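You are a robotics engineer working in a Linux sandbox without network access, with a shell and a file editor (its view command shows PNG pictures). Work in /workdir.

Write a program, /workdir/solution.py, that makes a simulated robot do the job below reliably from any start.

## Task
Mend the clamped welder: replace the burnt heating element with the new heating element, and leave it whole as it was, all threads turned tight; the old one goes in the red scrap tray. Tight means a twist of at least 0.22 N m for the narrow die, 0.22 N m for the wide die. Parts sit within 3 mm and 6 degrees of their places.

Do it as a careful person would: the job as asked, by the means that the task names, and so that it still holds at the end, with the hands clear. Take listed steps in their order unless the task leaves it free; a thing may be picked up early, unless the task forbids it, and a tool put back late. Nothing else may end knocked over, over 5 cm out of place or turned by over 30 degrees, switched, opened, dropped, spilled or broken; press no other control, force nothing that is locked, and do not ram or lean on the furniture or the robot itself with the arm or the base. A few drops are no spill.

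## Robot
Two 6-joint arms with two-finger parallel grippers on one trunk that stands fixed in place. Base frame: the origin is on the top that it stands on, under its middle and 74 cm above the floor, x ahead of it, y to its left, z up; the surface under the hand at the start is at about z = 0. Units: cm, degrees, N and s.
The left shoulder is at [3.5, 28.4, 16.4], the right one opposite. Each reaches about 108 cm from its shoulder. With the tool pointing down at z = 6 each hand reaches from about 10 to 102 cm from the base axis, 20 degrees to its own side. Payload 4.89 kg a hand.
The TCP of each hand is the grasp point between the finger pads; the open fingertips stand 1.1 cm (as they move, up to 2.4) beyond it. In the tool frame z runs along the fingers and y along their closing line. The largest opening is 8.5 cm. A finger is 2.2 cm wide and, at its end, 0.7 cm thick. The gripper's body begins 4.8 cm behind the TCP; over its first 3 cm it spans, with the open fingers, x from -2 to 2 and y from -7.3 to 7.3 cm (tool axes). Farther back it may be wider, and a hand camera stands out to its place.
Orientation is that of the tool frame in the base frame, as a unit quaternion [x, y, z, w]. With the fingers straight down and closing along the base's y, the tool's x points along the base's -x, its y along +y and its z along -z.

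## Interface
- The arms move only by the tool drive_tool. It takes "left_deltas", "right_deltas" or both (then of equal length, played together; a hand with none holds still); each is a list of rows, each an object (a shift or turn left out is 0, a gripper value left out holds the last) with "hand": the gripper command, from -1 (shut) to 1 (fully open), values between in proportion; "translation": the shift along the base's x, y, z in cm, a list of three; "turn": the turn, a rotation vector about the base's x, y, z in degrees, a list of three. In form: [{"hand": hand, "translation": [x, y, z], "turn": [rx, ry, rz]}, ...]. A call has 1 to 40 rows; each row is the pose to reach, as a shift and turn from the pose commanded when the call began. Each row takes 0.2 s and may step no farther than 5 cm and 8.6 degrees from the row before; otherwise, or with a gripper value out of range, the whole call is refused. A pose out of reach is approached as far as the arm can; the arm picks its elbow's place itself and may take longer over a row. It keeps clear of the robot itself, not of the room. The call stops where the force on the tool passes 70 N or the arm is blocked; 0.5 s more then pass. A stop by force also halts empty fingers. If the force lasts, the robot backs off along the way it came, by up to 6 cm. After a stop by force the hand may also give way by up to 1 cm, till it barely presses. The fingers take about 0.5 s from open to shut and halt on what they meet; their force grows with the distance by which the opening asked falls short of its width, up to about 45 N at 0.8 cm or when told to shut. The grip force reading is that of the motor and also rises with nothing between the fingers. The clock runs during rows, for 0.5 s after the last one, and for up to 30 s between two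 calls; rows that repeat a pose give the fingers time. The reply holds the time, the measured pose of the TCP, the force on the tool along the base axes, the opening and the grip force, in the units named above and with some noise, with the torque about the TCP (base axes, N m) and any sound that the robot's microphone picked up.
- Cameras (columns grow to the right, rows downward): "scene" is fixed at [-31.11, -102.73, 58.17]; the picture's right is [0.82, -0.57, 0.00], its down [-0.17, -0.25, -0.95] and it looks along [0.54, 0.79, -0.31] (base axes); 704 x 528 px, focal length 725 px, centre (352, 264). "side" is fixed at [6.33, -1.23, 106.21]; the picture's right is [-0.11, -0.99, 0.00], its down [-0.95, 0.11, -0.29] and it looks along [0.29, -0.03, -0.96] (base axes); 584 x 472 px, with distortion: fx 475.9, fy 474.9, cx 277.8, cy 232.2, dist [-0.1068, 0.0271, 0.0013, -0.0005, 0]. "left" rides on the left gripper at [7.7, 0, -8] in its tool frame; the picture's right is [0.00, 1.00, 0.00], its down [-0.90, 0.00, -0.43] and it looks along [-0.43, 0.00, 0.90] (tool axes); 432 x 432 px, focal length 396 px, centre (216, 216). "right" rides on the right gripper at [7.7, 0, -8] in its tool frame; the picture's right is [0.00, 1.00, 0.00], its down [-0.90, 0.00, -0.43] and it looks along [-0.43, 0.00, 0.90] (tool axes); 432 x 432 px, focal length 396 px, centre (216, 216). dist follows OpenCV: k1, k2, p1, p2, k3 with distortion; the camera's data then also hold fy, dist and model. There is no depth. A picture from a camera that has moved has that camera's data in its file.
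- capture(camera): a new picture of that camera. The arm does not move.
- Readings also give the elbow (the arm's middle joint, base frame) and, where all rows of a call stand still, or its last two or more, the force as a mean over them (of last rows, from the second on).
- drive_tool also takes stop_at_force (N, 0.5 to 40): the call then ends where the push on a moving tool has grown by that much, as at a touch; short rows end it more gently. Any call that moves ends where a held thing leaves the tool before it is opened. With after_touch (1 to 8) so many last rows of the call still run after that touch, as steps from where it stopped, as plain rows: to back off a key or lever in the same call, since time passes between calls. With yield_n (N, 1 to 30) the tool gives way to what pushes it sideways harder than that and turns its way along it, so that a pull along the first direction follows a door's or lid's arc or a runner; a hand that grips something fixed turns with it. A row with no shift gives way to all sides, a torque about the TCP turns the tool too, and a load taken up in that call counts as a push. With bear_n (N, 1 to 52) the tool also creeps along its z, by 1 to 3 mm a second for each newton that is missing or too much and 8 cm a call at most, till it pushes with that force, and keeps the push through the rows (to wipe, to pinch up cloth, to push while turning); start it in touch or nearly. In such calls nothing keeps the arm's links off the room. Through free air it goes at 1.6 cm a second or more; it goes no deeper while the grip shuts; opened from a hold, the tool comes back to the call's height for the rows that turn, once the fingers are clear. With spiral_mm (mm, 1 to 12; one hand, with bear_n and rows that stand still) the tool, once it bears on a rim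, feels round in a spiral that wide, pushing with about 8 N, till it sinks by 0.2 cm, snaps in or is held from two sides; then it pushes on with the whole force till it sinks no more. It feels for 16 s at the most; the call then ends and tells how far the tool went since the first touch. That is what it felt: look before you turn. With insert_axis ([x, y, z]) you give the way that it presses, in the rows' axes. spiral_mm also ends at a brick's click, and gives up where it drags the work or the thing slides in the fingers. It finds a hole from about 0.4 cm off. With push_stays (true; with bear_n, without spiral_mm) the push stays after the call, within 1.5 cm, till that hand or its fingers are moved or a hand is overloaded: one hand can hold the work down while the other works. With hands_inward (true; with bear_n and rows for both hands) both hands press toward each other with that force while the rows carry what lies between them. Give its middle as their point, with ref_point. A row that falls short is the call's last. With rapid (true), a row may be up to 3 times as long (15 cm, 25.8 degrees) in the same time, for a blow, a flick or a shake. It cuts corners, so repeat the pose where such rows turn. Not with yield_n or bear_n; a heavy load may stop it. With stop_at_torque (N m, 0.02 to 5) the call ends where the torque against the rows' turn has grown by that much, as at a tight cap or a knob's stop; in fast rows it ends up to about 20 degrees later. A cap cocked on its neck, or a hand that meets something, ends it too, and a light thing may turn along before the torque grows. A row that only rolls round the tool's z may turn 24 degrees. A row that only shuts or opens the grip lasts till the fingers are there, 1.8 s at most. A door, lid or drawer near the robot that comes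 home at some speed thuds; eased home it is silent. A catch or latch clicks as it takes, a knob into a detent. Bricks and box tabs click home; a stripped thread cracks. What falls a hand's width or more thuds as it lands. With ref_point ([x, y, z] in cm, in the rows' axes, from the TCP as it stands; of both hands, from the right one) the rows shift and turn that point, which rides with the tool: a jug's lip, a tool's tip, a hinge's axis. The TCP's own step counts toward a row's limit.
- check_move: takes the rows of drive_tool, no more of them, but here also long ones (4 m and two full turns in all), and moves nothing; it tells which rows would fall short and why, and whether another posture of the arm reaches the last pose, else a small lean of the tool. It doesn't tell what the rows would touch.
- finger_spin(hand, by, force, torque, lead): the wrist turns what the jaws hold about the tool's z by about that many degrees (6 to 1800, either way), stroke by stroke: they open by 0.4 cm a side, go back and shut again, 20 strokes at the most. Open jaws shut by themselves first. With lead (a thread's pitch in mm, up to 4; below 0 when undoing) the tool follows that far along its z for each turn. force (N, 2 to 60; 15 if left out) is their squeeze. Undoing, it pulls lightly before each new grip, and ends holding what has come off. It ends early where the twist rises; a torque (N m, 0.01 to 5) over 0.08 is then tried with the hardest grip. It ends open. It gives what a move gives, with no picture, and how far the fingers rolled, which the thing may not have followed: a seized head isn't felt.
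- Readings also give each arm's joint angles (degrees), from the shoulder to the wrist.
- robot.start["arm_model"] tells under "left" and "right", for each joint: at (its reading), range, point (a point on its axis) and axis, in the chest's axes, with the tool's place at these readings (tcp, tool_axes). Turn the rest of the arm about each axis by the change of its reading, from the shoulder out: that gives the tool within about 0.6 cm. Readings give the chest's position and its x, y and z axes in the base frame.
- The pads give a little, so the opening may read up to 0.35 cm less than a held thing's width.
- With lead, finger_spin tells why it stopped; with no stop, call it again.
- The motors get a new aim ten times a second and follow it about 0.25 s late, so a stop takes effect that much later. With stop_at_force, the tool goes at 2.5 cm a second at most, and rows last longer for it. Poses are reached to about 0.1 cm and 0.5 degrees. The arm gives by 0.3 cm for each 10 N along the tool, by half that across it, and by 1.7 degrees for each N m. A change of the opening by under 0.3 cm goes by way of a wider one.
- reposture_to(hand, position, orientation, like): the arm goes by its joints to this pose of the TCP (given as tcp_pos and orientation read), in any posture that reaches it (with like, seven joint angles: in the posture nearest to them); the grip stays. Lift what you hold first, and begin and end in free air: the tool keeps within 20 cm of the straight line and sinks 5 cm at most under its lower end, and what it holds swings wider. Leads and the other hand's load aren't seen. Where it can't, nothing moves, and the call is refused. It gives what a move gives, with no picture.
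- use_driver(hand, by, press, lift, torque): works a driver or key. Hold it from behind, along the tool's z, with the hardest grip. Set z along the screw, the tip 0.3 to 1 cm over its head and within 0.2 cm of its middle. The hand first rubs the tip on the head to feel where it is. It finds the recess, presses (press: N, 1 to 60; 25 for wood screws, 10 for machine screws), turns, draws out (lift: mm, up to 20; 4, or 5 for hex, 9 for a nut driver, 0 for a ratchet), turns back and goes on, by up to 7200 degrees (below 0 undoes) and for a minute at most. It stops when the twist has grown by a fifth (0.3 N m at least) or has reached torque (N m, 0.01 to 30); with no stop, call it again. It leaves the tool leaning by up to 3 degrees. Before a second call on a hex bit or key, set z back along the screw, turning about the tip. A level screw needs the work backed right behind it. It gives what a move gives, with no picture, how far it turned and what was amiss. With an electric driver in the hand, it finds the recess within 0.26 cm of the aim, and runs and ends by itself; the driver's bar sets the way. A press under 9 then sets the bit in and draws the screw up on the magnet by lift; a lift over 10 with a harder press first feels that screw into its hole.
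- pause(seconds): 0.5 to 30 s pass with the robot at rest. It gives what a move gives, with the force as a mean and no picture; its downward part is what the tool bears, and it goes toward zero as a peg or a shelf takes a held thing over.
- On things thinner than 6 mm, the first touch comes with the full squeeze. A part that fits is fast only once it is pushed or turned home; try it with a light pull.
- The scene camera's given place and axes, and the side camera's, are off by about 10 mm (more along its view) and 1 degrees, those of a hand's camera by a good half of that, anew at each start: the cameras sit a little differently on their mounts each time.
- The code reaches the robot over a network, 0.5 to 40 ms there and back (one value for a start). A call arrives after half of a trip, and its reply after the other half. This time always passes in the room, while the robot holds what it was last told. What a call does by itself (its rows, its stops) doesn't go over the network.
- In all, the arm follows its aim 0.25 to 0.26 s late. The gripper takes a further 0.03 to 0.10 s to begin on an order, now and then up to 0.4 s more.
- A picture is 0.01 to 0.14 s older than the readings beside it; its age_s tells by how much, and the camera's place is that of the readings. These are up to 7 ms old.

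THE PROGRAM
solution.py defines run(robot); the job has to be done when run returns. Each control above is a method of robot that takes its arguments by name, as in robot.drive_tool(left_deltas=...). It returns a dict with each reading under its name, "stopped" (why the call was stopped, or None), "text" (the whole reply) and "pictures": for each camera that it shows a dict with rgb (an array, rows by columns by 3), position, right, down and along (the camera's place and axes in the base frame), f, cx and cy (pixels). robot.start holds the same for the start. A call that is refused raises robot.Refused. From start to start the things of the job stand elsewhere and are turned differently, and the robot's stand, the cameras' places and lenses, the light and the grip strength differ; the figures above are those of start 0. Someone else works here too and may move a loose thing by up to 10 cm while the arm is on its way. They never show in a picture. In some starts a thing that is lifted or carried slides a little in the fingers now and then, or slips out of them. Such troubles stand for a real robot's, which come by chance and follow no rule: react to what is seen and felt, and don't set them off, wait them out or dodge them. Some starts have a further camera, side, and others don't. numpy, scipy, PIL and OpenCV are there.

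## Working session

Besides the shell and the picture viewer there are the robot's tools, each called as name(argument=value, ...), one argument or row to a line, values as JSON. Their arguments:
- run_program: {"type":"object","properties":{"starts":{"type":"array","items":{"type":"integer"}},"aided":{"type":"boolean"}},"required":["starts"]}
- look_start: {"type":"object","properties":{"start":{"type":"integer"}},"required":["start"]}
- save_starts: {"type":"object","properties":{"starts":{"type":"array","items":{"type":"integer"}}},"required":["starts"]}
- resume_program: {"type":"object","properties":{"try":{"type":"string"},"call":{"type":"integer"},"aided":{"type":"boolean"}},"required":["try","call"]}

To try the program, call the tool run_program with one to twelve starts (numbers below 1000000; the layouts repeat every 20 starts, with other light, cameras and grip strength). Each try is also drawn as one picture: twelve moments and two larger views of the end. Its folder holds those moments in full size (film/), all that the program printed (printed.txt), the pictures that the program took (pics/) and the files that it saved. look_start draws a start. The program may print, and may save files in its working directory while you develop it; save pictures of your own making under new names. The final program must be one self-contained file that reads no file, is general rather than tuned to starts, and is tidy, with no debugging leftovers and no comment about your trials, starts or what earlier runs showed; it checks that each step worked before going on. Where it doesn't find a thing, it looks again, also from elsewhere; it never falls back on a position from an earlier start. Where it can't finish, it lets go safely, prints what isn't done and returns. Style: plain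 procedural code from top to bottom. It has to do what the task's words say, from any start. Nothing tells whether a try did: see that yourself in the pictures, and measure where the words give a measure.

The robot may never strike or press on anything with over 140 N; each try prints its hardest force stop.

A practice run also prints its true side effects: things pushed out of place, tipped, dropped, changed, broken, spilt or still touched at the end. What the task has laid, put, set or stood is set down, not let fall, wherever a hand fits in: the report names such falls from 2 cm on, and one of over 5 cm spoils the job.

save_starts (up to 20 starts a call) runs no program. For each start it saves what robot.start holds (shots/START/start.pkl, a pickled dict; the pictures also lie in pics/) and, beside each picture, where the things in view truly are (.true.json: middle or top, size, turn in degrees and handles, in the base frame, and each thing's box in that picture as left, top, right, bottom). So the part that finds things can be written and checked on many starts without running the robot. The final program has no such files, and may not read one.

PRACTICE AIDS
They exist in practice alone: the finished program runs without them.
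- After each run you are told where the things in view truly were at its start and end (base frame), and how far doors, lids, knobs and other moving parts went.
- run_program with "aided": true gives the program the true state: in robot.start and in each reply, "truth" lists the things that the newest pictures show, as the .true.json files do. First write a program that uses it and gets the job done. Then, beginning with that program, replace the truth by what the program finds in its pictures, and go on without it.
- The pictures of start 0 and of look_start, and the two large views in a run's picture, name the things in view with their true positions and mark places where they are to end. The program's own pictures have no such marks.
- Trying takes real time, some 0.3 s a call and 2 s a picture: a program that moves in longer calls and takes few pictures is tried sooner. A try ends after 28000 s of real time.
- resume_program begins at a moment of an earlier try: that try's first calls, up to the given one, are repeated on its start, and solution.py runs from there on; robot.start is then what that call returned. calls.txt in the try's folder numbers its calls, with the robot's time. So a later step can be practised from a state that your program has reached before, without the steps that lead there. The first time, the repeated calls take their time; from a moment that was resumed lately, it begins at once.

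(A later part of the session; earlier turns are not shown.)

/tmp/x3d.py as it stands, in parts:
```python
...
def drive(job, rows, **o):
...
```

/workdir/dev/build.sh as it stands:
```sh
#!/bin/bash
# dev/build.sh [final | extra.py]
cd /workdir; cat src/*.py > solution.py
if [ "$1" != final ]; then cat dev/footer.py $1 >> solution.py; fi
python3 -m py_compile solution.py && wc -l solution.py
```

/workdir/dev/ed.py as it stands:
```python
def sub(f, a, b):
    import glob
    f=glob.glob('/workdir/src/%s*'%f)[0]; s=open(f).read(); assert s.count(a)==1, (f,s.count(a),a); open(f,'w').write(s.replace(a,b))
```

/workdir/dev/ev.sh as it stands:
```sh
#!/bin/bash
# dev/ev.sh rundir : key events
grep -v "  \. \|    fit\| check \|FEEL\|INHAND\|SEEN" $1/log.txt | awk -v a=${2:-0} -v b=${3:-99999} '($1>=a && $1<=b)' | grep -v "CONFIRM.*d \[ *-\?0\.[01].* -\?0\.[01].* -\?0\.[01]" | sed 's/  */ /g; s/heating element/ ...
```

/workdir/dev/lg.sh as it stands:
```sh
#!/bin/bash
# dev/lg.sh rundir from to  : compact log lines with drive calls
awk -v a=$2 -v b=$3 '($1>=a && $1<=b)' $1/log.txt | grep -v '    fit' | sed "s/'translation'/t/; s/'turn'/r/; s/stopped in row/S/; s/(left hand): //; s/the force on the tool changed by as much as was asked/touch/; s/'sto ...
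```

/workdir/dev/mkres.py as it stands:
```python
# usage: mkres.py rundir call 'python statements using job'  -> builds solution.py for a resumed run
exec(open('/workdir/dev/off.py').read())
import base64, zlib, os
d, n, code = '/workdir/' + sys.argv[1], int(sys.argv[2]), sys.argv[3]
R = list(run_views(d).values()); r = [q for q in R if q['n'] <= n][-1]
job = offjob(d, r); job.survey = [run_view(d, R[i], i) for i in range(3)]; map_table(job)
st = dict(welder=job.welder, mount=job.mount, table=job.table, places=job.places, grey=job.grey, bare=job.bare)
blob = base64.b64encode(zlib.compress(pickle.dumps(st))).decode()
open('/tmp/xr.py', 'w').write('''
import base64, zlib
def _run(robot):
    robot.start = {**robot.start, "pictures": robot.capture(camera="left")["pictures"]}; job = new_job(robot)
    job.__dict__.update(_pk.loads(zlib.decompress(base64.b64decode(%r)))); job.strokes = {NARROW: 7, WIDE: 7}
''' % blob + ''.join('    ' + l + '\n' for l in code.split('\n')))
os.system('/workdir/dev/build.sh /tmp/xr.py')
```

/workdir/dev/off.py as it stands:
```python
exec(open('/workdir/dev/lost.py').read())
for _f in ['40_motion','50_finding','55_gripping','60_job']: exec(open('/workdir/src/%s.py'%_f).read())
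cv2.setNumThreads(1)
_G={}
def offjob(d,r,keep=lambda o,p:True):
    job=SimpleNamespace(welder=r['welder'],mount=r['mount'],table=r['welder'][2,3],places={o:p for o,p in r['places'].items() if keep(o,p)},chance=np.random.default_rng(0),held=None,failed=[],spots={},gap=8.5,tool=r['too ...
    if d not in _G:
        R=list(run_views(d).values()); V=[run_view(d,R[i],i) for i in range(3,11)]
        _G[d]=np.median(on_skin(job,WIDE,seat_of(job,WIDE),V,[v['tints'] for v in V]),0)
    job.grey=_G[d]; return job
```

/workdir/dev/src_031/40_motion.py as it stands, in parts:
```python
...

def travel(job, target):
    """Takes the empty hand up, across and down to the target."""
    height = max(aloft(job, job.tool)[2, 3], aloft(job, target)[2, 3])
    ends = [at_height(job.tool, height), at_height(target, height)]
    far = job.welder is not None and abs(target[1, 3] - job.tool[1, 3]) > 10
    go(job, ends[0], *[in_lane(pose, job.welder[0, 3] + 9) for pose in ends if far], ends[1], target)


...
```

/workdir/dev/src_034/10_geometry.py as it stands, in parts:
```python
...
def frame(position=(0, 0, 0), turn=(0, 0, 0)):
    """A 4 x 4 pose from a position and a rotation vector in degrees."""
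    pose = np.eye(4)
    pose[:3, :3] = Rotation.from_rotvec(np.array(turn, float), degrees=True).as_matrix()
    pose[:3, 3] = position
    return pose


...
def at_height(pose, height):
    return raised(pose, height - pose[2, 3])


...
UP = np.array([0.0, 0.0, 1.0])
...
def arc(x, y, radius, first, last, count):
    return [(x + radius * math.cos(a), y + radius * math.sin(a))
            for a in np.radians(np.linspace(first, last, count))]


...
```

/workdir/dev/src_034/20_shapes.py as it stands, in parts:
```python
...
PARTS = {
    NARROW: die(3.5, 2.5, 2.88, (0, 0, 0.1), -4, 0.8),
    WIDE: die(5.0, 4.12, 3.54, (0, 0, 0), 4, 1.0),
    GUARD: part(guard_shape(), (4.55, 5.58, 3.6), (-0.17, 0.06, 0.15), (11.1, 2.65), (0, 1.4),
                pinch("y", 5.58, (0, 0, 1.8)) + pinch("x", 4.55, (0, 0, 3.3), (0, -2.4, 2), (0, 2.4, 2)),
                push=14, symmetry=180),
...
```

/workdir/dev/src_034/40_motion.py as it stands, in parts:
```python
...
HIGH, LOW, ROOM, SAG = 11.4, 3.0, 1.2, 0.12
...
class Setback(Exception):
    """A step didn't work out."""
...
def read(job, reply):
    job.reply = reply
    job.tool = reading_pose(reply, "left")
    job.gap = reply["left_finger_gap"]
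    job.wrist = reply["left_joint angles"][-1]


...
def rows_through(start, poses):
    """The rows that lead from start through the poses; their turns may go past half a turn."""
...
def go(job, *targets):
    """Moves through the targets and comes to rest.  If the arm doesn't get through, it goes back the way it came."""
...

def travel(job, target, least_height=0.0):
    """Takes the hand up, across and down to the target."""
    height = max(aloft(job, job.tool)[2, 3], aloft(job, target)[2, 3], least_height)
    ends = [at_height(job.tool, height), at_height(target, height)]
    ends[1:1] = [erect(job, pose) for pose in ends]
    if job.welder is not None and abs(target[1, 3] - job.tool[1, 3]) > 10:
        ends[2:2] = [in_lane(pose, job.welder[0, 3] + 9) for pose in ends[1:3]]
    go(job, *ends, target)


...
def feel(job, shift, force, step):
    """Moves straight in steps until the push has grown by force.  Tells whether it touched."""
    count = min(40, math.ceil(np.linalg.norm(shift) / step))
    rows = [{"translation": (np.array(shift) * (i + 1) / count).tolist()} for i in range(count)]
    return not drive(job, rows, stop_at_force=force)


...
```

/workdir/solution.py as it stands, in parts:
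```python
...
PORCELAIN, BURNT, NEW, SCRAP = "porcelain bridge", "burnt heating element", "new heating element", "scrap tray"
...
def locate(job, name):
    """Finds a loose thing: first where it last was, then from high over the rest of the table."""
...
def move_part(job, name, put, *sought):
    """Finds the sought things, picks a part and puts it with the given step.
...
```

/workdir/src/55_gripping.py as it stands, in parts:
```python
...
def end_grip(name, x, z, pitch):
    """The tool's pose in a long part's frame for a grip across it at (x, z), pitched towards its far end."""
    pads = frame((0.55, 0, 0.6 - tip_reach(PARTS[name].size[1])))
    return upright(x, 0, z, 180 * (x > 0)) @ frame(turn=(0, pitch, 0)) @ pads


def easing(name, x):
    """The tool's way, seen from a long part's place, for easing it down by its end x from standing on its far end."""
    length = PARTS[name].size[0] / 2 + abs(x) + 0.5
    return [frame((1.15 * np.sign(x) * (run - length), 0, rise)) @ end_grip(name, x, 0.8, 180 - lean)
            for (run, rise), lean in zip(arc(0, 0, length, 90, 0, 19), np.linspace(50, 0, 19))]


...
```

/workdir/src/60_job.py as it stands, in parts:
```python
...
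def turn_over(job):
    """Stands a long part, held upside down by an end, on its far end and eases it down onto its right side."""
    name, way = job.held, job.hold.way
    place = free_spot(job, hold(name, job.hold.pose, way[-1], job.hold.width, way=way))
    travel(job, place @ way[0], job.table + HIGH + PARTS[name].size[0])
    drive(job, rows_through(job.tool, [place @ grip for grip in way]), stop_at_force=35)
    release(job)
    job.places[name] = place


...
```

```bash
cd /workdir; dev/ev.sh runs/034_start142 345 400 | cut -c1-170; dev/ev.sh runs/034_start150 200 260 | cut -c1-150; python3 dev/mkres.py runs/034_start142 390 'LONG_ENDS[BURNT] = (FLANGE,)
locate(job, BURNT); move_part(job, BURNT, park)'
```

```text
 350 607.2 DROP burnt  at 8.9
 352 609.1 PRINT setback: the burnt  slipped out of the fingers
 373 636.4 RECOG scrap tray [359, 363, 368, 373] [28.66 21.39 -0.08] y-90.0 t1.2 0.78 548
 373 636.4 LOCATE scrap tray [28.66 21.39 -0.08] y-90.0 t1.2 T [28.7, 21.5, 1.1] y-90.0 t0 z[0.0, 2.2]
 390 658.6 RECOG burnt  [377, 381, 385, 390] [30.25 2.81 2.96] y-113.2 t179.1 0.77 712
 390 658.6 LOCATE burnt  [30.25 2.81 2.96] y-113.2 t179.1 T [30.3, 2.9, 2.1] y-113.0 t179 z[0.9, 3.3]
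 391 658.6 GRIP burnt  False w 3.98 skew 0.0 up [-0. -0. -1.] tool [29.86 1.91 4.01] y66.8 t0.9
 393 682.6 CONFIRM burnt  [30.25 2.82 2.97] y-113.2 t179.1 d [-0.01 -0. -0.01] T [30.3, 2.9, 2.1] y-113.0 t179 z[0.9, 3.3]
 202 347.6 SPOT porcelain bridge [ 26.12 -17.45 0. ] y-90.0 t0.0 tool [ 26.12 -17.85 2.38] y-90.0 t0.0
 211 359.9 CONFIRM porcelain bridge [ 26.19 -17.49 -0. ] y-89.9 t0.1 d [ 0.04 0.07 -0. ] T [26.2, -17.5, 0.6] y-90.0 t0 z[0.0, 1.2]
 211 359.9 DONE porcelain bridge park
 228 380.3 RECOG scrap tray [215, 219, 223, 228] [28.61 26.48 -0.1 ] y-90.0 t0.7 0.79 564
 228 380.3 LOCATE scrap tray [28.61 26.48 -0.1 ] y-90.0 t0.7 T [28.7, 26.5, 1.1] y-90.0 t0 z[0.0, 2.2]
 240 405.9 CONFIRM scrap tray [28.59 26.48 -0.11] y-90.1 t1.1 d [-0. -0.02 -0.01] T [28.7, 26.5, 1.1] y-90.0 t0 z[0.0, 2.2]
 249 420.3 DONE burnt  scrap
1734 solution.py
```

resume_program(
  try="runs/034_start142",
  call=355,
  aided=true,
)

```text
start 142: the program ran to its end; ended at 1594 s after 447 calls; force stops 0; side effects: none; picture: runs/038_start142/film.png
truly, at the start (base frame, cm): new heating element middle [44.0, 18.2, 1.8], turned -95.0 degrees; upper half plate middle [38.2, -3.0, 4.8], turned -90.0 degrees; terminal guard middle [38.2, -14.1, 4.4], turned -90.0 degrees; narrow die middle [38.2, 1.0, 6.9], turned -90.0 degrees; wide die middle [38.2, -7.0, 7.2], turned -90.0 degrees; red scrap tray top [28.7, 21.5, 0.4], turned -90.0 degrees; leaflet middle [61.6, -3.3, 13.3], turned -90.0 degrees
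truly, at the end (base frame, cm): new heating element middle [44.0, 18.2, 1.8], turned -95.0 degrees; upper half plate middle [26.1, -3.0, 0.6], turned -90.0 degrees; terminal guard middle [26.2, -16.5, 1.8], turned -90.0 degrees; narrow die middle [17.1, 7.5, 1.5], turned -67.0 degrees; wide die middle [16.7, -6.9, 1.8], turned -166.0 degrees; burnt heating element middle [11.2, 22.9, 0.5], turned -89.0 degrees; red scrap tray top [28.7, 21.5, 0.4], turned -90.0 degrees; leaflet middle [61.6, -3.3, 13.3], turned -90.0 degrees; red scrap tray middle [28.7, 21.5, 1.1], turned -90.0 degrees
setback: the arm didn't get through
setback: the arm didn't get through
setback: the arm didn't get through
setback: the arm didn't get through
setback: the arm didn't get through
setback: the burnt heating element doesn't come free
setback: the burnt heating element doesn't come free
setback: the arm didn't get through
setback: the burnt heating element doesn't come free
CRASH            ~~~~~~~~~^^^^^^^^^^^^^^^^^^
  File "solution.py", line 1699, in f
    try: out = g(*a, **k)
               ~^^^^^^^^^
  File "solution.py", line 1622, in move_part
    raise Setback(f"too many setbacks with the {name}")
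<run_path>.Setback: too many setbacks with the burnt heating element

t=1594
```

```bash
cd /workdir; dev/ev.sh runs/038_start142 | grep -v RECOG
```

```text
 18 631.6 LOCATE burnt  [30.25 2.82 2.99] y-113.2 t179.1 T [30.3, 2.9, 2.1] y-113.0 t179 z[0.9, 3.3]
 19 631.6 GRIP burnt  False w 3.98 skew 0.0 up [-0. -0. -1.] tool [29.85 1.92 4.04] y66.8 t0.9
 21 664.2 CONFIRM burnt  [30.24 2.82 2.98] y-113.2 t179.0 d [0. 0. 0.01] T [30.3, 2.9, 2.1] y-113.0 t179 z[0.9, 3.3]
 29 678.5 SPOT burnt  [ 16.65 -22.05 1.91] y90.0 t180.0 tool [ 16.65 -21.05 2.94] y-90.0 t0.0
 53 716.4 LOCATE burnt  [ 16.65 -22.19 1.35] y89.9 t175.5 T [16.7, -22.2, 0.5] y90.0 t176 z[-1.3, 2.3]
 54 716.4 GRIP burnt  False w 4.78 skew 0.0 up [-0. -0. -1.] tool [ 16.66 -14.03 2.52] y89.8 t40.5
 75 763.6 SPOT burnt  [ 16.65 -22.05 0.01] y90.0 t0.0 tool [ 16.65 -13.96 2.33] y-90.0 t0.0
 78 776.1 PRINT setback: the arm didn't get through
 81 776.1 SPOT burnt  [16.65 21.95 1.9 ] y-90.0 t180.0 tool [16.66 13.76 2.37] y-89.6 t45.0
 87 787.1 SPOT burnt  [16.65 21.95 1.9 ] y-90.0 t180.0 tool [16.66 13.76 2.37] y-89.6 t45.0
 92 792.8 SPOT burnt  [16.65 21.95 1.9 ] y-90.0 t180.0 tool [16.66 13.76 2.37] y-89.6 t45.0
 121 851.2 LOCATE burnt  [16.6 22.04 1.35] y-89.6 t175.5 T [16.6, 22.1, 0.5] y-90.0 t176 z[-1.3, 2.3]
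 122 851.2 GRIP burnt  False w 4.78 skew 0.0 up [-0. -0. -1.] tool [16.66 13.62 2.39] y-89.5 t50.5
 143 900.5 SPOT burnt  [ 16.65 -22.05 0.01] y90.0 t0.0 tool [ 16.65 -13.96 2.33] y-90.0 t0.0
 146 913.9 PRINT setback: the arm didn't get through
 149 913.9 SPOT burnt  [16.65 21.95 1.9 ] y-90.0 t180.0 tool [16.67 13.52 2.31] y-89.9 t54.8
 176 960.0 LOCATE burnt  [16.63 22.02 1.35] y-89.7 t175.6 T [16.7, 22.0, 0.5] y-90.0 t176 z[-1.3, 2.3]
 177 960.0 GRIP burnt  False w 4.78 skew 0.0 up [-0. -0. -1.] tool [16.67 13.6 2.38] y-89.7 t50.6
 180 989.0 CONFIRM burnt  [16.63 22.02 1.34] y-89.8 t175.7 d [0. 0. 0.01] T [16.7, 22.0, 0.5] y-90.0 t176 z[-1.3, 2.3]
 198 1003.5 SPOT burnt  [ 16.65 -22.05 0.01] y90.0 t0.0 tool [ 16.65 -13.96 2.33] y-90.0 t0.0
 201 1016.9 PRINT setback: the arm didn't get through
 204 1016.9 SPOT burnt  [16.65 21.95 1.9 ] y-90.0 t180.0 tool [16.67 13.49 2.36] y-89.8 t55.2
 231 1062.7 LOCATE burnt  [16.65 22.11 1.34] y-90.0 t175.5 T [16.7, 22.1, 0.5] y-90.0 t176 z[-1.3, 2.3]
 232 1062.7 GRIP burnt  False w 4.78 skew 0.0 up [-0. -0. -1.] tool [16.65 13.69 2.38] y-90.0 t50.5
 255 1110.4 SPOT burnt  [ 16.65 -22.05 0.01] y90.0 t0.0 tool [ 16.65 -13.96 2.33] y-90.0 t0.0
 258 1123.9 PRINT setback: the arm didn't get through
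 266 1123.9 SPOT burnt  [11.65 22.95 1.9 ] y-90.0 t180.0 tool [11.66 14.43 2.25] y-89.6 t54.9
 296 1179.9 LOCATE burnt  [11.33 22.97 1.32] y-89.4 t175.6 T [11.4, 23.0, 0.5] y-89.0 t176 z[-1.3, 2.3]
 297 1179.9 GRIP burnt  False w 3.98 skew 0.0 up [ 0. -0. -1.] tool [11.39 17.6 2.7 ] y90.6 t15.6
 300 1219.0 PRINT setback: the arm didn't get through
 323 1259.1 LOCATE burnt  [11.33 22.96 1.34] y-89.3 t175.6 T [11.4, 23.0, 0.5] y-89.0 t176 z[-1.3, 2.3]
 324 1259.1 GRIP burnt  False w 3.98 skew 0.0 up [ 0. 0. -1.] tool [11.39 17.6 2.71] y-89.3 t15.6
 338 1309.8 PRINT setback: the burnt  doesn't come free
 361 1350.3 LOCATE burnt  [11.29 22.96 1.36] y-89.4 t175.6 T [11.3, 23.0, 0.5] y-89.0 t176 z[-1.3, 2.3]
 362 1350.3 GRIP burnt  False w 3.98 skew 0.0 up [ 0. -0. -1.] tool [11.31 21.2 2.71] y-89.5 t25.6
 365 1387.2 CONFIRM burnt  [11.3 22.94 1.4 ] y-89.4 t175.5 d [ 0.03 -0. -0.04] T [11.3, 23.0, 0.5] y-89.0 t176 z[-1.3, 2.3]
 376 1407.0 PRINT setback: the burnt  doesn't come free
 398 1447.0 LOCATE burnt  [11.32 22.93 1.35] y-89.3 t175.5 T [11.3, 22.9, 0.5] y-89.0 t176 z[-1.3, 2.3]
 399 1447.0 GRIP burnt  False w 3.98 skew 0.0 up [ 0. -0. -1.] tool [11.34 21.16 2.7 ] y90.8 t25.5
 402 1482.4 PRINT setback: the arm didn't get through
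 425 1522.6 LOCATE burnt  [11.3 22.93 1.32] y-89.3 t175.6 T [11.3, 22.9, 0.5] y-89.0 t176 z[-1.3, 2.3]
 426 1522.6 GRIP burnt  False w 4.78 skew 0.0 up [ 0. -0. -1.] tool [11.4 15.18 2.57] y90.7 t5.6
 444 1585.5 PRINT setback: the burnt  doesn't come free
 447 1593.7 move_part RAISED too many setbacks with the burnt 
 447 1593.7 Traceback (most recent call last):
```

```bash
cd /workdir; dev/lg.sh runs/038_start142 55 92 330; dev/lg.sh runs/038_start142 330 338 330
```

```text
  55  748.3   . 22 {t: [0.1, 18.94, -17.58], r: [-40.58, -0.15, -0.08]} [16.61, -9.95, 7.18] F [0.4, -0.1, -0.3] T [0.01, -0.01, 0.0] g 8.47 0.0 j 150.3 
  56  748.3 CONFIRM burnt heating element [ 16.64 -22.2    1.37] y90.0 t175.4 d [-0.01 -0.01 -0.01] T [16.7, -22.2, 0.5] y90.0 t176 z[-1.3, 2.3]
  57  752.0   . 1 {'hand': 0.42} [16.61, -9.95, 7.2] F [-0.1, 0.5, 0.6] T [0.01, -0.03, 0.03] g 5.98 0.1 j 150.3 
  58  752.9   . 2 {t: [0.04, -1.5, -1.61], r: [0.16, 0.14, -0.3]} [16.62, -11.56, 5.56] F [0.1, 0.2, 0.4] T [0.02, 0.0, -0.03] g 5.98 0.1 j 151.0 
  59  755.4   . 10 {t: [0.02, -2.48, -3.02]} {saf: 8} [16.72, -14.11, 2.52] F [-0.3, 0.3, 0.5] T [0.01, 0.01, 0.0] g 5.98 0.0 j 152.9 
  60  756.4   . 2 {t: [-0.08, 0.07, 0.02], r: [0.08, 0.13, 0.39]} [16.72, -14.1, 2.52] F [0.2, -0.6, 0.0] T [-0.01, -0.02, -0.01] g 5.98 0.1 j 153.5 
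  61  757.3   . 2 {t: [-0.05, 0.04, 0.0], r: [-0.0, -0.0, -0.22]} [16.61, -14.07, 2.49] F [-0.4, 0.0, -0.2] T [-0.01, -0.02, 0.0] g 5.98 0.0 j 153.6 
  62  758.7   . 1 {'hand': -1.0} [16.6, -14.07, 2.51] F [0.1, 0.3, 0.1] T [-0.02, 0.01, -0.02] g 4.79 36.8 j 153.1 
  63  760.2   . 2 {t: [0.0, 0.0, 0.5]} {saf: 20} [16.61, -14.06, 2.96] F [-0.7, 0.8, -0.9] T [0.06, 0.05, 0.04] g 4.79 36.8 j 153.1 
  63  760.2 FEEL burnt heating element False [ 16.57 -22.19   1.82] y89.6 t175.3 seat [ 16.75 -21.58  -1.98]
  64  763.6   . 14 {t: [0.0, 0.0, 5.57]} {saf: 35} [16.55, -13.96, 8.6] F [-0.1, 0.4, -1.8] T [0.04, 0.04, -0.03] g 4.79 36.2 j 153.1 
  64  763.6 FEEL burnt heating element False [ 16.51 -22.09   7.46] y89.6 t175.3 seat [ 16.65 -21.64   3.66]
  65  763.6 check every row is in reach
  66  763.6 check every row is in reach
  67  763.6 check every row is in reach
  68  763.6 check left hand would fall short: row 3, 4, 5, 6 (row 3: the arm would meet the other arm; short by 0.9 cm and 3.0 degrees; another posture of the arm reaches the las
  69  763.6 check every row is in reach
  70  763.6 check every row is in reach
  71  763.6 check every row is in reach
  72  763.6 check every row is in reach
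  73  763.6 check every row is in reach
  74  763.6 check every row is in reach
  75  763.6 check every row is in reach
  75  763.6 SPOT burnt heating element [ 16.65 -22.05   0.01] y90.0 t0.0 tool [ 16.65 -13.96   2.33] y-90.0 t0.0
  76  768.6   . 22 {t: [4.41, -8.6, 25.56], r: [37.06, -19.25, -51.33]} [20.95, -22.73, 34.06] F [0.3, 0.0, -0.5] T [0.04, -0.06, -0.02] g 4.79 36.7 j 102.0 
  77  771.6   . 22 {t: [-4.17, -13.73, -3.0], r: [-17.95, -33.84, -121.55]} [20.58, -35.54, 30.9] F [-1.3, 0.2, -1.8] T [0.0, -0.06, -0.05] g 4.79 36.5 j 25.6 
  78  776.1   . 20 {t: [-3.82, 18.91, 5.29], r: [0.01, 0.41, 131.32]} [16.75, -16.41, 36.04] F [0.2, 0.0, -0.7] T [0.04, -0.03, 0.0] g 4.79 37.0 j 153.6 
  78  776.1 PRINT setback: the arm didn't get through
  79  776.1 check left hand would fall short: row 7, 8, 9, 10, 11 (row 7: the arm would meet the other arm; short by 3.1 cm and 20.0 degrees; no clear posture reaches the last po
  80  776.1 check left hand would fall short: row 7, 8, 9, 10, 11 (row 7: the arm would meet the other arm; short by 3.2 cm and 21.0 degrees; no clear posture reaches the last po
  81  776.1 check every row is in reach
  81  776.1 SPOT burnt heating element [16.65 21.95  1.9 ] y-90.0 t180.0 tool [16.66 13.76  2.37] y-89.6 t45.0
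  82  781.8   . 22 {t: [-3.43, 27.0, -13.83], r: [26.06, 12.35, 38.47]} [13.43, 10.62, 22.42] F [0.1, -0.2, -0.7] T [0.05, -0.02, 0.0] g 4.79 36.6 j 175.4 
  83  782.5   . 22 {t: [0.12, 5.13, -0.88], r: [10.78, 20.4, -92.25]} [13.45, 10.69, 22.5] F [-1.2, 0.0, -0.3] T [0.03, 0.0, 0.02] g 4.79 36.3 j 175.3 
  84  787.1   . 20 {t: [3.3, -27.1, 1.72], r: [-25.79, -12.61, -38.09]} [16.79, -16.4, 24.24] F [-0.5, 0.6, -1.1] T [0.01, 0.03, 0.02] g 4.79 37.2 j 153.6 
  85  787.1 check left hand would fall short: row 7, 8, 9, 10, 11 (row 7: the arm would meet the other arm; short by 2.6 cm and 23.0 degrees; no clear posture reaches the last po
  86  787.1 check left hand would fall short: row 7, 8, 9, 10, 11 (row 7: the arm would meet the other arm; short by 2.7 cm and 25.0 degrees; no clear posture reaches the last po
  87  787.1 check every row is in reach
  87  787.1 SPOT burnt heating element [16.65 21.95  1.9 ] y-90.0 t180.0 tool [16.66 13.76  2.37] y-89.6 t45.0
  88  792.1   . 22 {t: [-3.83, 31.9, -2.96], r: [34.27, 11.29, 37.55]} [13.45, 11.58, 22.24] F [0.2, -0.1, -0.9] T [0.02, 0.02, 0.01] g 4.79 36.4 j 175.2 
  89  792.8   . 20 {t: [3.34, -27.98, -0.93], r: [-26.0, -12.85, -38.94]} [13.45, 11.86, 22.19] F [-0.2, -0.3, 0.1] T [0.02, -0.01, -0.01] g 4.79 36.0 j 175.4 
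  90  792.8 check left hand would fall short: row 9, 10, 11, 12, 13 (row 9: the arm would meet the other arm; short by 2.7 cm and 16.0 degrees; no clear posture reaches the last 
  91  792.8 check left hand would fall short: row 9, 10, 11, 12, 13 (row 9: the arm would meet the other arm; short by 2.7 cm and 16.0 degrees; no clear posture reaches the last 
  92  792.8 check every row is in reach
  92  792.8 SPOT burnt heating element [16.65 21.95  1.9 ] y-90.0 t180.0 tool [16.66 13.76  2.37] y-89.6 t45.0
 330 1299.7   . 11 {t: [-0.06, 1.07, -3.88]} {saf: 8} [11.38, 17.57, 2.67] F [0.3, -0.4, -0.8] T [0.02, 0.02, 0.05] g 5.2 0.1 j -34.1 
 331 1300.7   . 2 {t: [0.01, -0.0, 0.09], r: [-3.86, -3.67, -0.22]} [11.38, 17.58, 2.78] F [-0.8, 0.2, -0.4] T [-0.02, -0.02, -0.02] g 5.2 0.1 j -33.7 
 332 1302.1   . 1 {'hand': -1.0} [11.39, 17.57, 2.81] F [-0.3, -0.4, 0.9] T [0.02, 0.01, -0.04] g 4.04 36.2 j -33.7 
 333 1303.5   . 2 {t: [0.0, 0.0, 0.5]} {saf: 20} [11.34, 17.49, 3.26] F [-0.5, 0.3, -1.4] T [-0.05, 0.0, 0.02] g 4.04 36.4 j -33.6 
 333 1303.5 FEEL burnt heating element False [11.3  22.84  1.85] y-89.3 t175.4 seat [-28.27 -26.85  -1.95]
 334 1305.2   . 13 {t: [0.0, 0.0, 5.19]} {saf: 35} [11.3, 17.67, 4.76] F [0.2, 0.3, -0.8] T [0.0, -0.01, 0.01] g 4.04 36.8 j -33.7 S 6 the arm was blocked (forearm on something outside); the comm
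 334 1305.2 FEEL burnt heating element True [11.24 23.03  3.42] y-89.2 t176.1 seat [-28.47 -26.91  -0.38]
 335 1306.9   . 6 {t: [0.09, -0.1, -2.05]} {saf: 35} [11.39, 17.57, 2.85] F [-0.8, 0.6, 0.9] T [-0.04, 0.01, -0.01] g 4.04 36.1 j -33.7 
 335 1306.9 FEEL burnt heating element False [11.32 22.93  1.5 ] y-89.1 t176.1 seat [-28.37 -26.83  -2.3 ]
 336 1307.8   . 1 {'hand': 0.21} [11.4, 17.56, 2.74] F [-0.3, -0.2, 0.2] T [0.01, -0.01, 0.03] g 5.11 0.1 j -33.7 
 337 1308.9   . 3 {t: [0.06, -1.66, 5.76], r: [5.0, 5.0, -0.0]} [11.71, 15.9, 8.64] F [0.2, -0.2, -0.1] T [0.03, -0.01, 0.0] g 5.11 0.0 j -33.9 
 338 1309.8   . 1 {'hand': 1.0} [11.72, 15.9, 8.64] F [0.1, -0.3, 0.3] T [0.02, -0.02, 0.02] g 8.5 0.0 j -33.7 
 338 1309.8 PRINT setback: the burnt heating element doesn't come free
```

```bash
cd /workdir; cat > /tmp/e.py <<'EOF'
exec(open('/workdir/dev/ed.py').read())
sub('60','''    travel(job, place @ way[0], job.table + HIGH + PARTS[name].size[0])
''','''    above = at_height(place @ way[0], job.table + HIGH + PARTS[name].size[0])
    travel(job, frame((*(job.welder - above)[:2, 3], 0)) @ above)
    go(job, above, place @ way[0])
''')
sub('40','def travel(job, target, least_height=0.0):','def travel(job, target):')
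sub('40',', least_height)',')')
EOF
python3 /tmp/e.py;  python3 dev/mkres.py runs/034_start142 390 'LONG_ENDS[BURNT] = (FLANGE,)
TRIES = 4; globals()["TRIES"] = 4
locate(job, BURNT); move_part(job, BURNT, park)'
```

```text
1737 solution.py
```

resume_program(
  try="runs/034_start142",
  call=355,
  aided=true,
)

```text
start 142: the program ran to its end; ended at 971 s after 167 calls; force stops 0; side effects: none; picture: runs/039_start142/film.png
truly, at the start (base frame, cm): new heating element middle [44.0, 18.2, 1.8], turned -95.0 degrees; upper half plate middle [38.2, -3.0, 4.8], turned -90.0 degrees; terminal guard middle [38.2, -14.1, 4.4], turned -90.0 degrees; narrow die middle [38.2, 1.0, 6.9], turned -90.0 degrees; wide die middle [38.2, -7.0, 7.2], turned -90.0 degrees; red scrap tray top [28.7, 21.5, 0.4], turned -90.0 degrees; leaflet middle [61.6, -3.3, 13.3], turned -90.0 degrees
truly, at the end (base frame, cm): new heating element middle [44.0, 18.2, 1.8], turned -95.0 degrees; upper half plate middle [26.1, -3.0, 0.6], turned -90.0 degrees; porcelain bridge middle [26.3, -22.6, 0.6], turned -90.0 degrees; narrow die middle [17.1, 7.5, 1.5], turned -67.0 degrees; burnt heating element middle [16.7, -22.0, 0.9], turned -90.0 degrees
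t=971
```

```bash
cd /workdir; dev/ev.sh runs/039_start142 | grep -v RECOG; dev/lg.sh runs/039_start142 74 90 300
```

```text
 18 631.9 LOCATE burnt  [30.24 2.82 2.96] y-113.2 t179.1 T [30.3, 2.9, 2.1] y-113.0 t179 z[0.9, 3.3]
 19 631.9 GRIP burnt  False w 3.98 skew 0.0 up [-0. -0. -1.] tool [29.85 1.92 4.01] y66.8 t0.9
 21 660.7 CONFIRM burnt  [30.24 2.82 2.97] y-113.2 t179.1 d [ 0.01 -0. -0.01] T [30.3, 2.9, 2.1] y-113.0 t179 z[0.9, 3.3]
 31 676.6 SPOT burnt  [ 16.65 -22.05 1.91] y90.0 t180.0 tool [ 16.65 -21.05 2.94] y-90.0 t0.0
 55 713.8 LOCATE burnt  [ 16.72 -22.18 1.35] y89.9 t175.4 T [16.8, -22.1, 0.5] y90.0 t176 z[-1.3, 2.3]
 56 713.8 GRIP burnt  False w 4.78 skew 0.0 up [-0. -0. -1.] tool [ 16.73 -14.02 2.52] y89.7 t40.4
 58 745.9 CONFIRM burnt  [ 16.72 -22.18 1.35] y89.9 t175.5 d [ 0. -0. 0.] T [16.8, -22.1, 0.5] y90.0 t176 z[-1.3, 2.3]
 82 766.4 SPOT burnt  [ 16.65 -22.05 0.01] y90.0 t0.0 tool [ 16.65 -13.96 2.33] y-90.0 t0.0
 107 813.3 LOCATE burnt  [ 19.12 -13.97 1.75] y80.5 t52.6 T [19.8, -14.1, 2.3] y81.0 t53 z[-0.6, 5.1]
 108 813.3 GRIP burnt  False w 0.52 skew 0.0 up [0. 0. 1.] tool [22.05 -6.89 4.1 ] y171.5 t27.6
 120 869.9 SPOT burnt  [ 16.65 -22.05 0.01] y-90.0 t0.0 tool [ 17.28 -29.59 2.67] y-0.0 t25.0
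 145 907.1 LOCATE burnt  [ 16.65 -22.1 0.03] y-90.0 t0.3 T [16.7, -22.0, 0.9] y-90.0 t0 z[-0.1, 1.9]
 146 907.1 GRIP burnt  True w 4.78 skew 0.0 up [0. 0. 1.] tool [ 16.65 -29.73 2.56] y-90.0 t0.3
 149 943.3 CONFIRM burnt  [ 16.65 -22.11 0.06] y-90.0 t0.3 d [0.01 0. 0.02] T [16.7, -22.0, 0.9] y-90.0 t0 z[-0.1, 1.9]
 158 958.9 SPOT burnt  [ 16.65 -22.05 0.01] y-90.0 t0.0 tool [ 16.65 -29.69 2.53] y-90.0 t0.0
 167 971.0 DONE burnt  park
  74  766.4 check every row is in reach
  75  766.4 check left hand would fall short: row 3, 4, 5, 6 (row 3: the arm would meet the other arm; short by 0.9 cm and 3.0 degrees; another posture of the arm reaches the las
  76  766.4 check every row is in reach
  77  766.4 check every row is in reach
  78  766.4 check every row is in reach
  79  766.4 check every row is in reach
  80  766.4 check every row is in reach
  81  766.4 check every row is in reach
  82  766.4 check every row is in reach
  82  766.4 SPOT burnt heating element [ 16.65 -22.05   0.01] y90.0 t0.0 tool [ 16.65 -13.96   2.33] y-90.0 t0.0
  83  771.5   . 22 {t: [10.52, -0.03, 25.77], r: [37.16, -19.91, -52.55]} [27.29, -13.94, 34.27] F [0.0, 0.4, -1.1] T [0.0, -0.03, 0.0] g 4.8 37.1 j 91.2 
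  84  776.4   . 22 {t: [10.73, 6.69, -3.63], r: [-13.84, -20.89, -128.96]} [37.94, -7.3, 30.63] F [0.8, 0.6, 0.1] T [0.0, -0.01, -0.01] g 4.8 37.2 j -58.1 
  85  778.5   . 8 {t: [0.18, 4.27, 0.52], r: [-30.04, 0.54, 6.08]} [38.18, -2.94, 31.23] F [-0.9, -0.2, -1.1] T [-0.01, -0.01, 0.02] g 4.8 37.1 j -59.9 
  86  782.2   . 16 {t: [-21.53, -30.68, -11.92], r: [-0.14, -0.3, 0.14]} [16.63, -33.72, 19.22] F [-0.6, 1.6, -0.8] T [-0.03, 0.01, -0.01] g 4.8 36.3 j -16.0 
  87  790.5   . 19 {t: [0.02, 19.76, -16.89], r: [50.01, -0.0, 0.17]} {saf: 35} [16.93, -17.72, 14.41] F [0.3, 1.1, -0.5] T [-0.02, -0.05, -0.02] g 4.92 34.0 j -25.4 S 13 touch; the 
  88  791.4   . 1 {'hand': 0.39} [16.93, -17.72, 14.41] F [1.5, -0.2, -0.7] T [0.0, -0.02, 0.02] g 5.91 0.0 j -25.4 
  89  792.5   . 3 {t: [-0.05, 2.33, 5.53], r: [0.0, -0.0, 0.0]} [16.81, -15.38, 20.02] F [-0.3, 0.1, 0.5] T [0.01, -0.01, 0.04] g 5.91 0.0 j -26.5 
  90  793.6   . 1 {'hand': 1.0} [16.81, -15.39, 20.02] F [0.7, 0.6, -0.2] T [0.02, 0.0, -0.01] g 8.49 0.1 j -26.5 
```

```bash
cd /workdir; cat > /tmp/e.py <<'EOF'
exec(open('/workdir/dev/ed.py').read())
sub('55','''    length = PARTS[name].size[0] / 2 + abs(x) + 0.5
    return [frame((1.15 * np.sign(x) * (run - length), 0, rise)) @ end_grip(name, x, 0.8, 180 - lean)
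            for (run, rise), lean in zip(arc(0, 0, length, 90, 0, 19), np.linspace(50, 0, 19))]
''','''    length = PARTS[name].size[0] / 2 + abs(x)
    return [frame((1.15 * np.sign(x) * (run - length), 0, rise)) @ end_grip(name, x, 1.0, 132)
            for run, rise in arc(0, 0, length, 90, 0, 19)]
''')
sub('60','''    go(job, above, place @ way[0])
    drive(job, rows_through(job.tool, [place @ grip for grip in way]), stop_at_force=35)
''','''    go(job, above)
    feel(job, -(HIGH + 4) * UP, 3, 0.4)
    rises = np.linspace((job.tool - place @ way[0])[2, 3], 0, len(way))
    if not drive(job, rows_through(job.tool, map(raised, place @ way, rises)), stop_at_force=35):
        raise Setback(f"the {name} doesn't turn over")
''')
EOF
python3 /tmp/e.py;  python3 dev/mkres.py runs/034_start142 390 'LONG_ENDS[BURNT] = (FLANGE,)
globals()["TRIES"] = 4
locate(job, BURNT); move_part(job, BURNT, park)
job.places[UPPER] = job.spots[UPPER] = job.places[UPPER] @ PARTS[UPPER].twin
pick(job, UPPER); turn_over(job); locate(job, UPPER); move_part(job, UPPER, park)'
```

```text
1742 solution.py
```

resume_program(
  try="runs/034_start142",
  call=355,
  aided=true,
)

```text
start 142: the program ran to its end; ended at 1004 s after 204 calls; force stops 0; side effects: rp half is still touched; picture: runs/040_start142/film.png
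truly, at the start (base frame, cm): new heating element middle [44.0, 18.2, 1.8], turned -95.0 degrees; upper half plate middle [38.2, -3.0, 4.8], turned -90.0 degrees; terminal guard middle [38.2, -14.1, 4.4], turned -90.0 degrees; narrow die middle [38.2, 1.0, 6.9], turned -90.0 degrees; wide die middle [38.2, -7.0, 7.2], turned -90.0 degrees; red scrap tray top [28.7, 21.5, 0.4], turned -90.0 degrees; leaflet middle [61.6, -3.3, 13.3], turned -90.0 degrees
truly, at the end (base frame, cm): new heating element middle [44.0, 18.2, 1.8], turned -95.0 degrees; upper half plate middle [26.0, -3.0, 3.0], turned -90.0 degrees; terminal guard middle [26.0, -16.5, 1.8], turned -87.0 degrees; narrow die middle [17.1, 7.5, 1.5], turned -67.0 degrees; wide die middle [16.7, -6.9, 1.8], turned -166.0 degrees; red scrap tray middle [28.7, 21.5, 1.1], turned -90.0 degrees; leaflet middle [61.6, -3.3, 13.3], turned -90.0 degrees
setback: there is no room for the burnt heating element on the table
setback: the burnt heating element slipped out of the fingers
CRASH width, way=way))
  File "solution.py", line 1704, in f
    try: out = g(*a, **k)
               ~^^^^^^^^^
  File "solution.py", line 1353, in free_spot
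    raise Setback(f"there is no room for the {held.name} on the table")
<run_path>.Setback: there is no room for the upper half plate on the table

t=1004
```

```bash
cd /workdir; dev/ev.sh runs/040_start142 | grep -v RECOG; grep -B3 -A1 "stop_at_force': 35" runs/040_start142/log.txt | grep -B3 -A1 "  \. 19 " | cut -c1-230
```

```text
 18 631.9 LOCATE burnt  [30.24 2.82 2.97] y-113.2 t179.2 T [30.3, 2.9, 2.1] y-113.0 t179 z[0.9, 3.3]
 19 631.9 GRIP burnt  False w 3.98 skew 0.0 up [-0. -0. -1.] tool [29.85 1.92 4.02] y66.8 t0.8
 21 664.5 CONFIRM burnt  [30.24 2.82 2.97] y-113.2 t179.2 d [ 0.01 -0. -0. ] T [30.3, 2.9, 2.1] y-113.0 t179 z[0.9, 3.3]
 30 679.6 SPOT burnt  [ 16.65 -22.05 1.91] y90.0 t180.0 tool [ 16.65 -21.05 2.94] y-90.0 t0.0
 54 717.7 LOCATE burnt  [ 16.57 -22.33 1.36] y89.7 t175.5 T [16.6, -22.3, 0.5] y90.0 t176 z[-1.3, 2.3]
 55 717.7 GRIP burnt  False w 4.78 skew 0.0 up [-0. -0. -1.] tool [ 16.61 -14.16 2.53] y89.5 t40.5
 57 751.3 CONFIRM burnt  [ 16.57 -22.33 1.36] y89.7 t175.5 d [-0. -0. -0.] T [16.6, -22.3, 0.5] y90.0 t176 z[-1.3, 2.3]
 90 769.1 free_spot RAISED there is no room for the burnt  on the table
 90 769.1 PRINT setback: there is no room for the burnt  on the table
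 93 769.1 SPOT burnt  [16.65 21.95 1.9 ] y-90.0 t180.0 tool [16.63 13.71 2.4 ] y-90.3 t44.7
 99 781.7 SPOT burnt  [16.65 21.95 1.9 ] y-90.0 t180.0 tool [16.63 13.71 2.4 ] y-90.3 t44.7
 104 791.1 SPOT burnt  [16.65 21.95 1.9 ] y-90.0 t180.0 tool [16.63 13.71 2.4 ] y-90.3 t44.7
 131 834.4 LOCATE burnt  [ 6.3 13.03 0.01] y123.8 t0.2 T [6.4, 13.0, 0.9] y124.0 t0 z[-0.1, 1.9]
 132 834.4 GRIP burnt  False w 3.98 skew 0.0 up [0. 0. 1.] tool [8.38 9.9 2.53] y-56.2 t14.8
 136 873.8 CONFIRM burnt  [ 6.3 13.02 0.03] y123.8 t0.3 d [-0.01 -0. 0.02] T [6.4, 13.0, 0.9] y124.0 t0 z[-0.1, 1.9]
 145 888.5 SPOT burnt  [ 16.65 -22.05 0.01] y-90.0 t0.0 tool [ 16.65 -18.28 2.51] y90.0 t15.0
 147 894.3 PRINT setback: the burnt  slipped out of the fingers
 167 918.3 LOCATE burnt  [ 16.33 -18.91 0.02] y128.3 t0.0 T [16.4, -18.9, 0.9] y128.0 t0 z[-0.1, 1.9]
 168 918.3 GRIP burnt  True w 4.78 skew 0.0 up [0. 0. 1.] tool [ 11.6 -12.91 2.55] y128.3 t0.0
 172 955.3 CONFIRM burnt  [ 16.33 -18.91 0.03] y128.3 t0.1 d [0. 0. 0.] T [16.4, -18.9, 0.9] y128.0 t0 z[-0.1, 1.9]
 180 970.0 SPOT burnt  [ 16.65 -22.05 0.01] y-90.0 t0.0 tool [ 16.65 -29.69 2.53] y-90.0 t0.0
 190 986.5 CONFIRM burnt  [ 16.68 -22.05 0.02] y-89.9 t0.2 d [0. 0.03 0.01] T [16.7, -22.0, 0.9] y-90.0 t0 z[-0.1, 1.9]
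 190 986.5 DONE burnt  park
 192 986.5 GRIP upper half plate False w 5.6 skew 0.0 up [-0. -0. -1.] tool [ 26.04 -10.56 2.36] y-90.0 t45.2
 204 1003.5 free_spot RAISED there is no room for the upper half plate on the table
 204 1003.5 Traceback (most recent call last):
```

```bash
cd /workdir; cat > /tmp/e.py <<'EOF'
exec(open('/workdir/dev/ed.py').read())
sub('55','''end_grip(name, x, 1.0, 132)
            for run, rise in arc(0, 0, length, 90, 0, 19)]
''','''end_grip(name, x, 0.8, 180 - lean)
            for (run, rise), lean in zip(arc(0, 0, length, 90, 0, 19), np.linspace(50, 0, 19))]
''')
EOF
python3 /tmp/e.py;  python3 dev/mkres.py runs/034_start142 390 'LONG_ENDS[BURNT] = (FLANGE,)
globals()["TRIES"] = 4
locate(job, BURNT); move_part(job, BURNT, scrap, SCRAP)
job.places[UPPER] = job.spots[UPPER] = job.places[UPPER] @ PARTS[UPPER].twin
pick(job, UPPER); turn_over(job); locate(job, UPPER); move_part(job, UPPER, park)'
python3 - <<'EOF'
s=open('/workdir/solution.py').read()
s=s.replace("locate(job, BURNT); move_part(job, BURNT, scrap, SCRAP)","locate(job, BURNT); move_part(job, BURNT, park); move_part(job, BURNT, scrap, SCRAP)")
open('/workdir/solution.py','w').write(s)
EOF
```

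```text
1742 solution.py
```

resume_program(
  try="runs/034_start142",
  call=355,
  aided=true,
)

```text
start 142: the program ran to its end; ended at 1176 s after 278 calls; force stops 0; side effects: none; picture: runs/041_start142/film.png
truly, at the start (base frame, cm): new heating element middle [44.0, 18.2, 1.8], turned -95.0 degrees; upper half plate middle [38.2, -3.0, 4.8], turned -90.0 degrees; terminal guard middle [38.2, -14.1, 4.4], turned -90.0 degrees; narrow die middle [38.2, 1.0, 6.9], turned -90.0 degrees; wide die middle [38.2, -7.0, 7.2], turned -90.0 degrees; red scrap tray top [28.7, 21.5, 0.4], turned -90.0 degrees; leaflet middle [61.6, -3.3, 13.3], turned -90.0 degrees
truly, at the end (base frame, cm): new heating element middle [44.0, 18.2, 1.8], turned -95.0 degrees; upper half plate middle [26.2, -3.0, 0.6], turned -90.0 degrees; terminal guard middle [26.2, -16.5, 1.8], turned -90.0 degrees; narrow die middle [17.1, 7.5, 1.5], turned -67.0 degrees; wide die middle [16.7, -6.9, 1.8], turned -166.0 degrees; red scrap tray middle [28.7, 21.2, 1.1], turned -90.0 degrees; leaflet middle [61.6, -3.3, 13.3], turned -90.0 degrees
t=1176
```

```bash
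cd /workdir; dev/ev.sh runs/041_start142 | grep -v RECOG; grep -B3 -A1 "stop_at_force': 35" runs/041_start142/log.txt | grep -B3 -A1 "  \. 19 " | cut -c1-230
```

```text
 18 631.6 LOCATE burnt  [30.24 2.82 2.95] y-113.2 t179.1 T [30.3, 2.9, 2.1] y-113.0 t179 z[0.9, 3.3]
 19 631.6 GRIP burnt  False w 3.98 skew 0.0 up [-0. -0. -1.] tool [29.85 1.92 4. ] y66.8 t0.9
 21 661.6 CONFIRM burnt  [30.24 2.81 2.96] y-113.2 t179.1 d [ 0.01 -0. -0.01] T [30.3, 2.9, 2.1] y-113.0 t179 z[0.9, 3.3]
 29 675.3 SPOT burnt  [ 16.65 -22.05 1.91] y90.0 t180.0 tool [ 16.65 -21.05 2.94] y-90.0 t0.0
 53 712.8 LOCATE burnt  [ 16.64 -22.22 1.32] y89.7 t175.4 T [16.7, -22.2, 0.5] y90.0 t176 z[-1.3, 2.3]
 54 712.8 GRIP burnt  False w 4.78 skew 0.0 up [-0. -0. -1.] tool [ 16.68 -14.06 2.49] y89.3 t40.4
 56 747.7 CONFIRM burnt  [ 16.63 -22.23 1.33] y89.7 t175.4 d [-0. -0. -0.01] T [16.7, -22.2, 0.5] y90.0 t176 z[-1.3, 2.3]
 75 763.9 SPOT burnt  [ 16.65 -22.05 0.01] y90.0 t0.0 tool [ 16.65 -13.96 2.33] y-90.0 t0.0
 101 821.5 LOCATE burnt  [ 16.61 -21.08 0.04] y90.3 t0.3 T [16.7, -21.1, 0.9] y90.0 t0 z[-0.1, 1.9]
 102 821.5 GRIP burnt  True w 4.78 skew 0.0 up [0. 0. 1.] tool [ 16.57 -13.45 2.58] y90.3 t0.3
 104 852.5 CONFIRM burnt  [ 16.61 -21.09 0.03] y90.3 t0.3 d [-0. -0. -0.01] T [16.7, -21.1, 0.9] y90.0 t0 z[-0.1, 1.9]
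 112 866.6 SPOT burnt  [ 16.65 -22.05 0.01] y-90.0 t0.0 tool [ 16.65 -29.69 2.53] y-90.0 t0.0
 122 883.9 DONE burnt  park
 140 909.0 LOCATE scrap tray [28.67 21.4 -0.09] y-90.0 t1.3 T [28.7, 21.5, 1.1] y-90.0 t0 z[0.0, 2.2]
 141 909.0 GRIP burnt  True w 4.78 skew 0.0 up [0. 0. 1.] tool [ 16.69 -29.68 2.54] y-89.9 t0.1
 155 940.1 CONFIRM scrap tray [28.67 21.4 -0.09] y-90.0 t1.2 d [-0. -0. -0.] T [28.7, 21.5, 1.1] y-90.0 t0 z[0.0, 2.2]
 164 954.1 DONE burnt  scrap
 166 954.1 GRIP upper half plate False w 5.6 skew 0.0 up [-0. -0. -1.] tool [ 26.04 -10.56 2.36] y-90.0 t45.2
 184 973.9 SPOT upper half plate [26.15 -3.05 0. ] y-90.0 t0.0 tool [ 26.15 -10.6 2.18] y90.0 t0.0
 210 1028.3 LOCATE upper half plate [26.07 -2.71 1.26] y-89.4 t179.0 T [26.1, -2.7, 0.6] y-89.0 t180 z[0.0, 1.2]
 212 1028.3 GRIP upper half plate False w 5.6 skew 0.0 up [-0. -0. -1.] tool [ 26.13 -10.3 2.36] y-88.3 t45.1
 229 1071.1 SPOT upper half plate [26.15 -3.05 0. ] y-90.0 t0.0 tool [ 26.15 -10.6 2.18] y90.0 t0.0
 255 1125.5 LOCATE upper half plate [26.1 -3.33 0.09] y-90.1 t0.5 T [26.1, -3.3, 0.6] y-90.0 t0 z[0.0, 1.2]
 256 1125.5 GRIP upper half plate True w 5.6 skew 0.0 up [0. 0. 1.] tool [26.08 -3.33 2.26] y-90.1 t0.5
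 259 1150.2 CONFIRM upper half plate [26.11 -3.33 0.06] y-90.1 t0.5 d [-0. 0.01 -0.03] T [26.1, -3.3, 0.6] y-90.0 t0 z[0.0, 1.2]
 269 1165.4 SPOT upper half plate [26.15 -3.05 0. ] y-90.0 t0.0 tool [26.15 -3.05 2.18] y-90.0 t0.0
 278 1176.1 DONE upper half plate park
  79  779.1   . 12 {'translation': [-21.54, -29.93, -0.04], 'turn': [0.01, 0.36, 0.01]} {} [16.67, -32.98, 31.11] F [-0.7, 0.8, -1.5] T [-0.01, 0.01, 0.01] g 4.81 36.7 j -16.0 
  80  786.8   . 39 {'translation': [-0.0, -0.0, -15.4]} {'stop_at_force': 3} [16.67, -33.01, 17.89] F [1.0, -0.1, 1.1] T [0.01, -0.01, 0.0] g 4.81 36.8 j -16.0 stopped in row 36 (left hand): the force on the tool changed by as muc
  80  786.8 FEEL burnt heating element True [ 16.63 -34.17   9.77] y84.8 t85.1 seat [ 28.74 -21.52   5.96]
  81  798.6   . 19 {'translation': [-0.02, 19.05, -15.56], 'turn': [49.75, -0.25, -0.08]} {'stop_at_force': 35} [16.64, -14.08, 2.47] F [0.5, -0.6, 1.2] T [-0.09, -0.06, 0.04] g 4.81 36.6 j -24.2 
  82  799.5   . 1 {'hand': 0.39} {} [16.7, -14.05, 2.35] F [-0.6, -0.7, 0.3] T [0.0, -0.02, 0.03] g 5.9 0.1 j -24.5 
--
 188  987.5   . 6 {'translation': [-11.93, 9.32, 0.0], 'turn': [0.13, -0.14, 0.29]} {} [25.93, 6.41, 28.34] F [0.5, -0.8, -2.3] T [-0.18, -0.02, -0.01] g 5.61 36.8 j 157.1 
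 189  995.8   . 39 {'translation': [-0.0, -0.0, -15.4]} {'stop_at_force': 3} [26.25, 6.33, 12.9] F [-0.2, -0.1, -2.2] T [-0.17, -0.01, 0.0] g 5.61 36.6 j 156.9 
 189  995.8 FEEL upper half plate False [26.25  8.17  5.46] y-87.6 t84.7 seat [-11.22 -11.91   1.26]
 190 1005.7   . 19 {'translation': [-0.1, -16.93, -10.72], 'turn': [-50.13, -0.09, -0.25]} {'stop_at_force': 35} [26.11, -10.6, 2.28] F [0.1, -1.2, 0.1] T [0.22, 0.07, 0.04] g 5.61 36.5 j 145.3 
 191 1006.7   . 1 {'hand': 0.58} {} [26.12, -10.61, 2.25] F [-0.4, -0.3, -0.1] T [0.03, 0.01, -0.01] g 6.77 0.1 j 145.3 
--
 233 1084.8   . 6 {'translation': [-12.04, 9.36, 0.04], 'turn': [0.41, 0.29, -0.05]} {} [26.12, 6.32, 28.3] F [-0.1, -0.4, -2.2] T [-0.11, -0.01, 0.01] g 5.58 36.9 j 156.6 
 234 1092.3   . 39 {'translation': [-0.0, -0.0, -15.4]} {'stop_at_force': 3} [26.14, 6.3, 15.36] F [-0.3, -0.1, -2.1] T [-0.14, 0.03, -0.01] g 5.58 36.8 j 156.6 stopped in row 35 (left hand): the force on the tool changed by as mu
 234 1092.3 FEEL upper half plate True [26.14  8.02  7.94] y-90.7 t85.3 seat [-11.07 -12.02   3.74]
 235 1102.8   . 19 {'translation': [0.01, -16.9, -13.18], 'turn': [-49.87, -0.0, 0.16]} {'stop_at_force': 35} [26.15, -10.58, 2.22] F [-0.3, -0.3, -0.1] T [0.28, 0.03, 0.0] g 5.58 36.7 j 145.4 
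 236 1103.7   . 1 {'hand': 0.57} {} [26.16, -10.57, 2.1] F [0.6, 0.0, 0.3] T [0.01, -0.02, -0.02] g 6.71 0.0 j 145.4 
```

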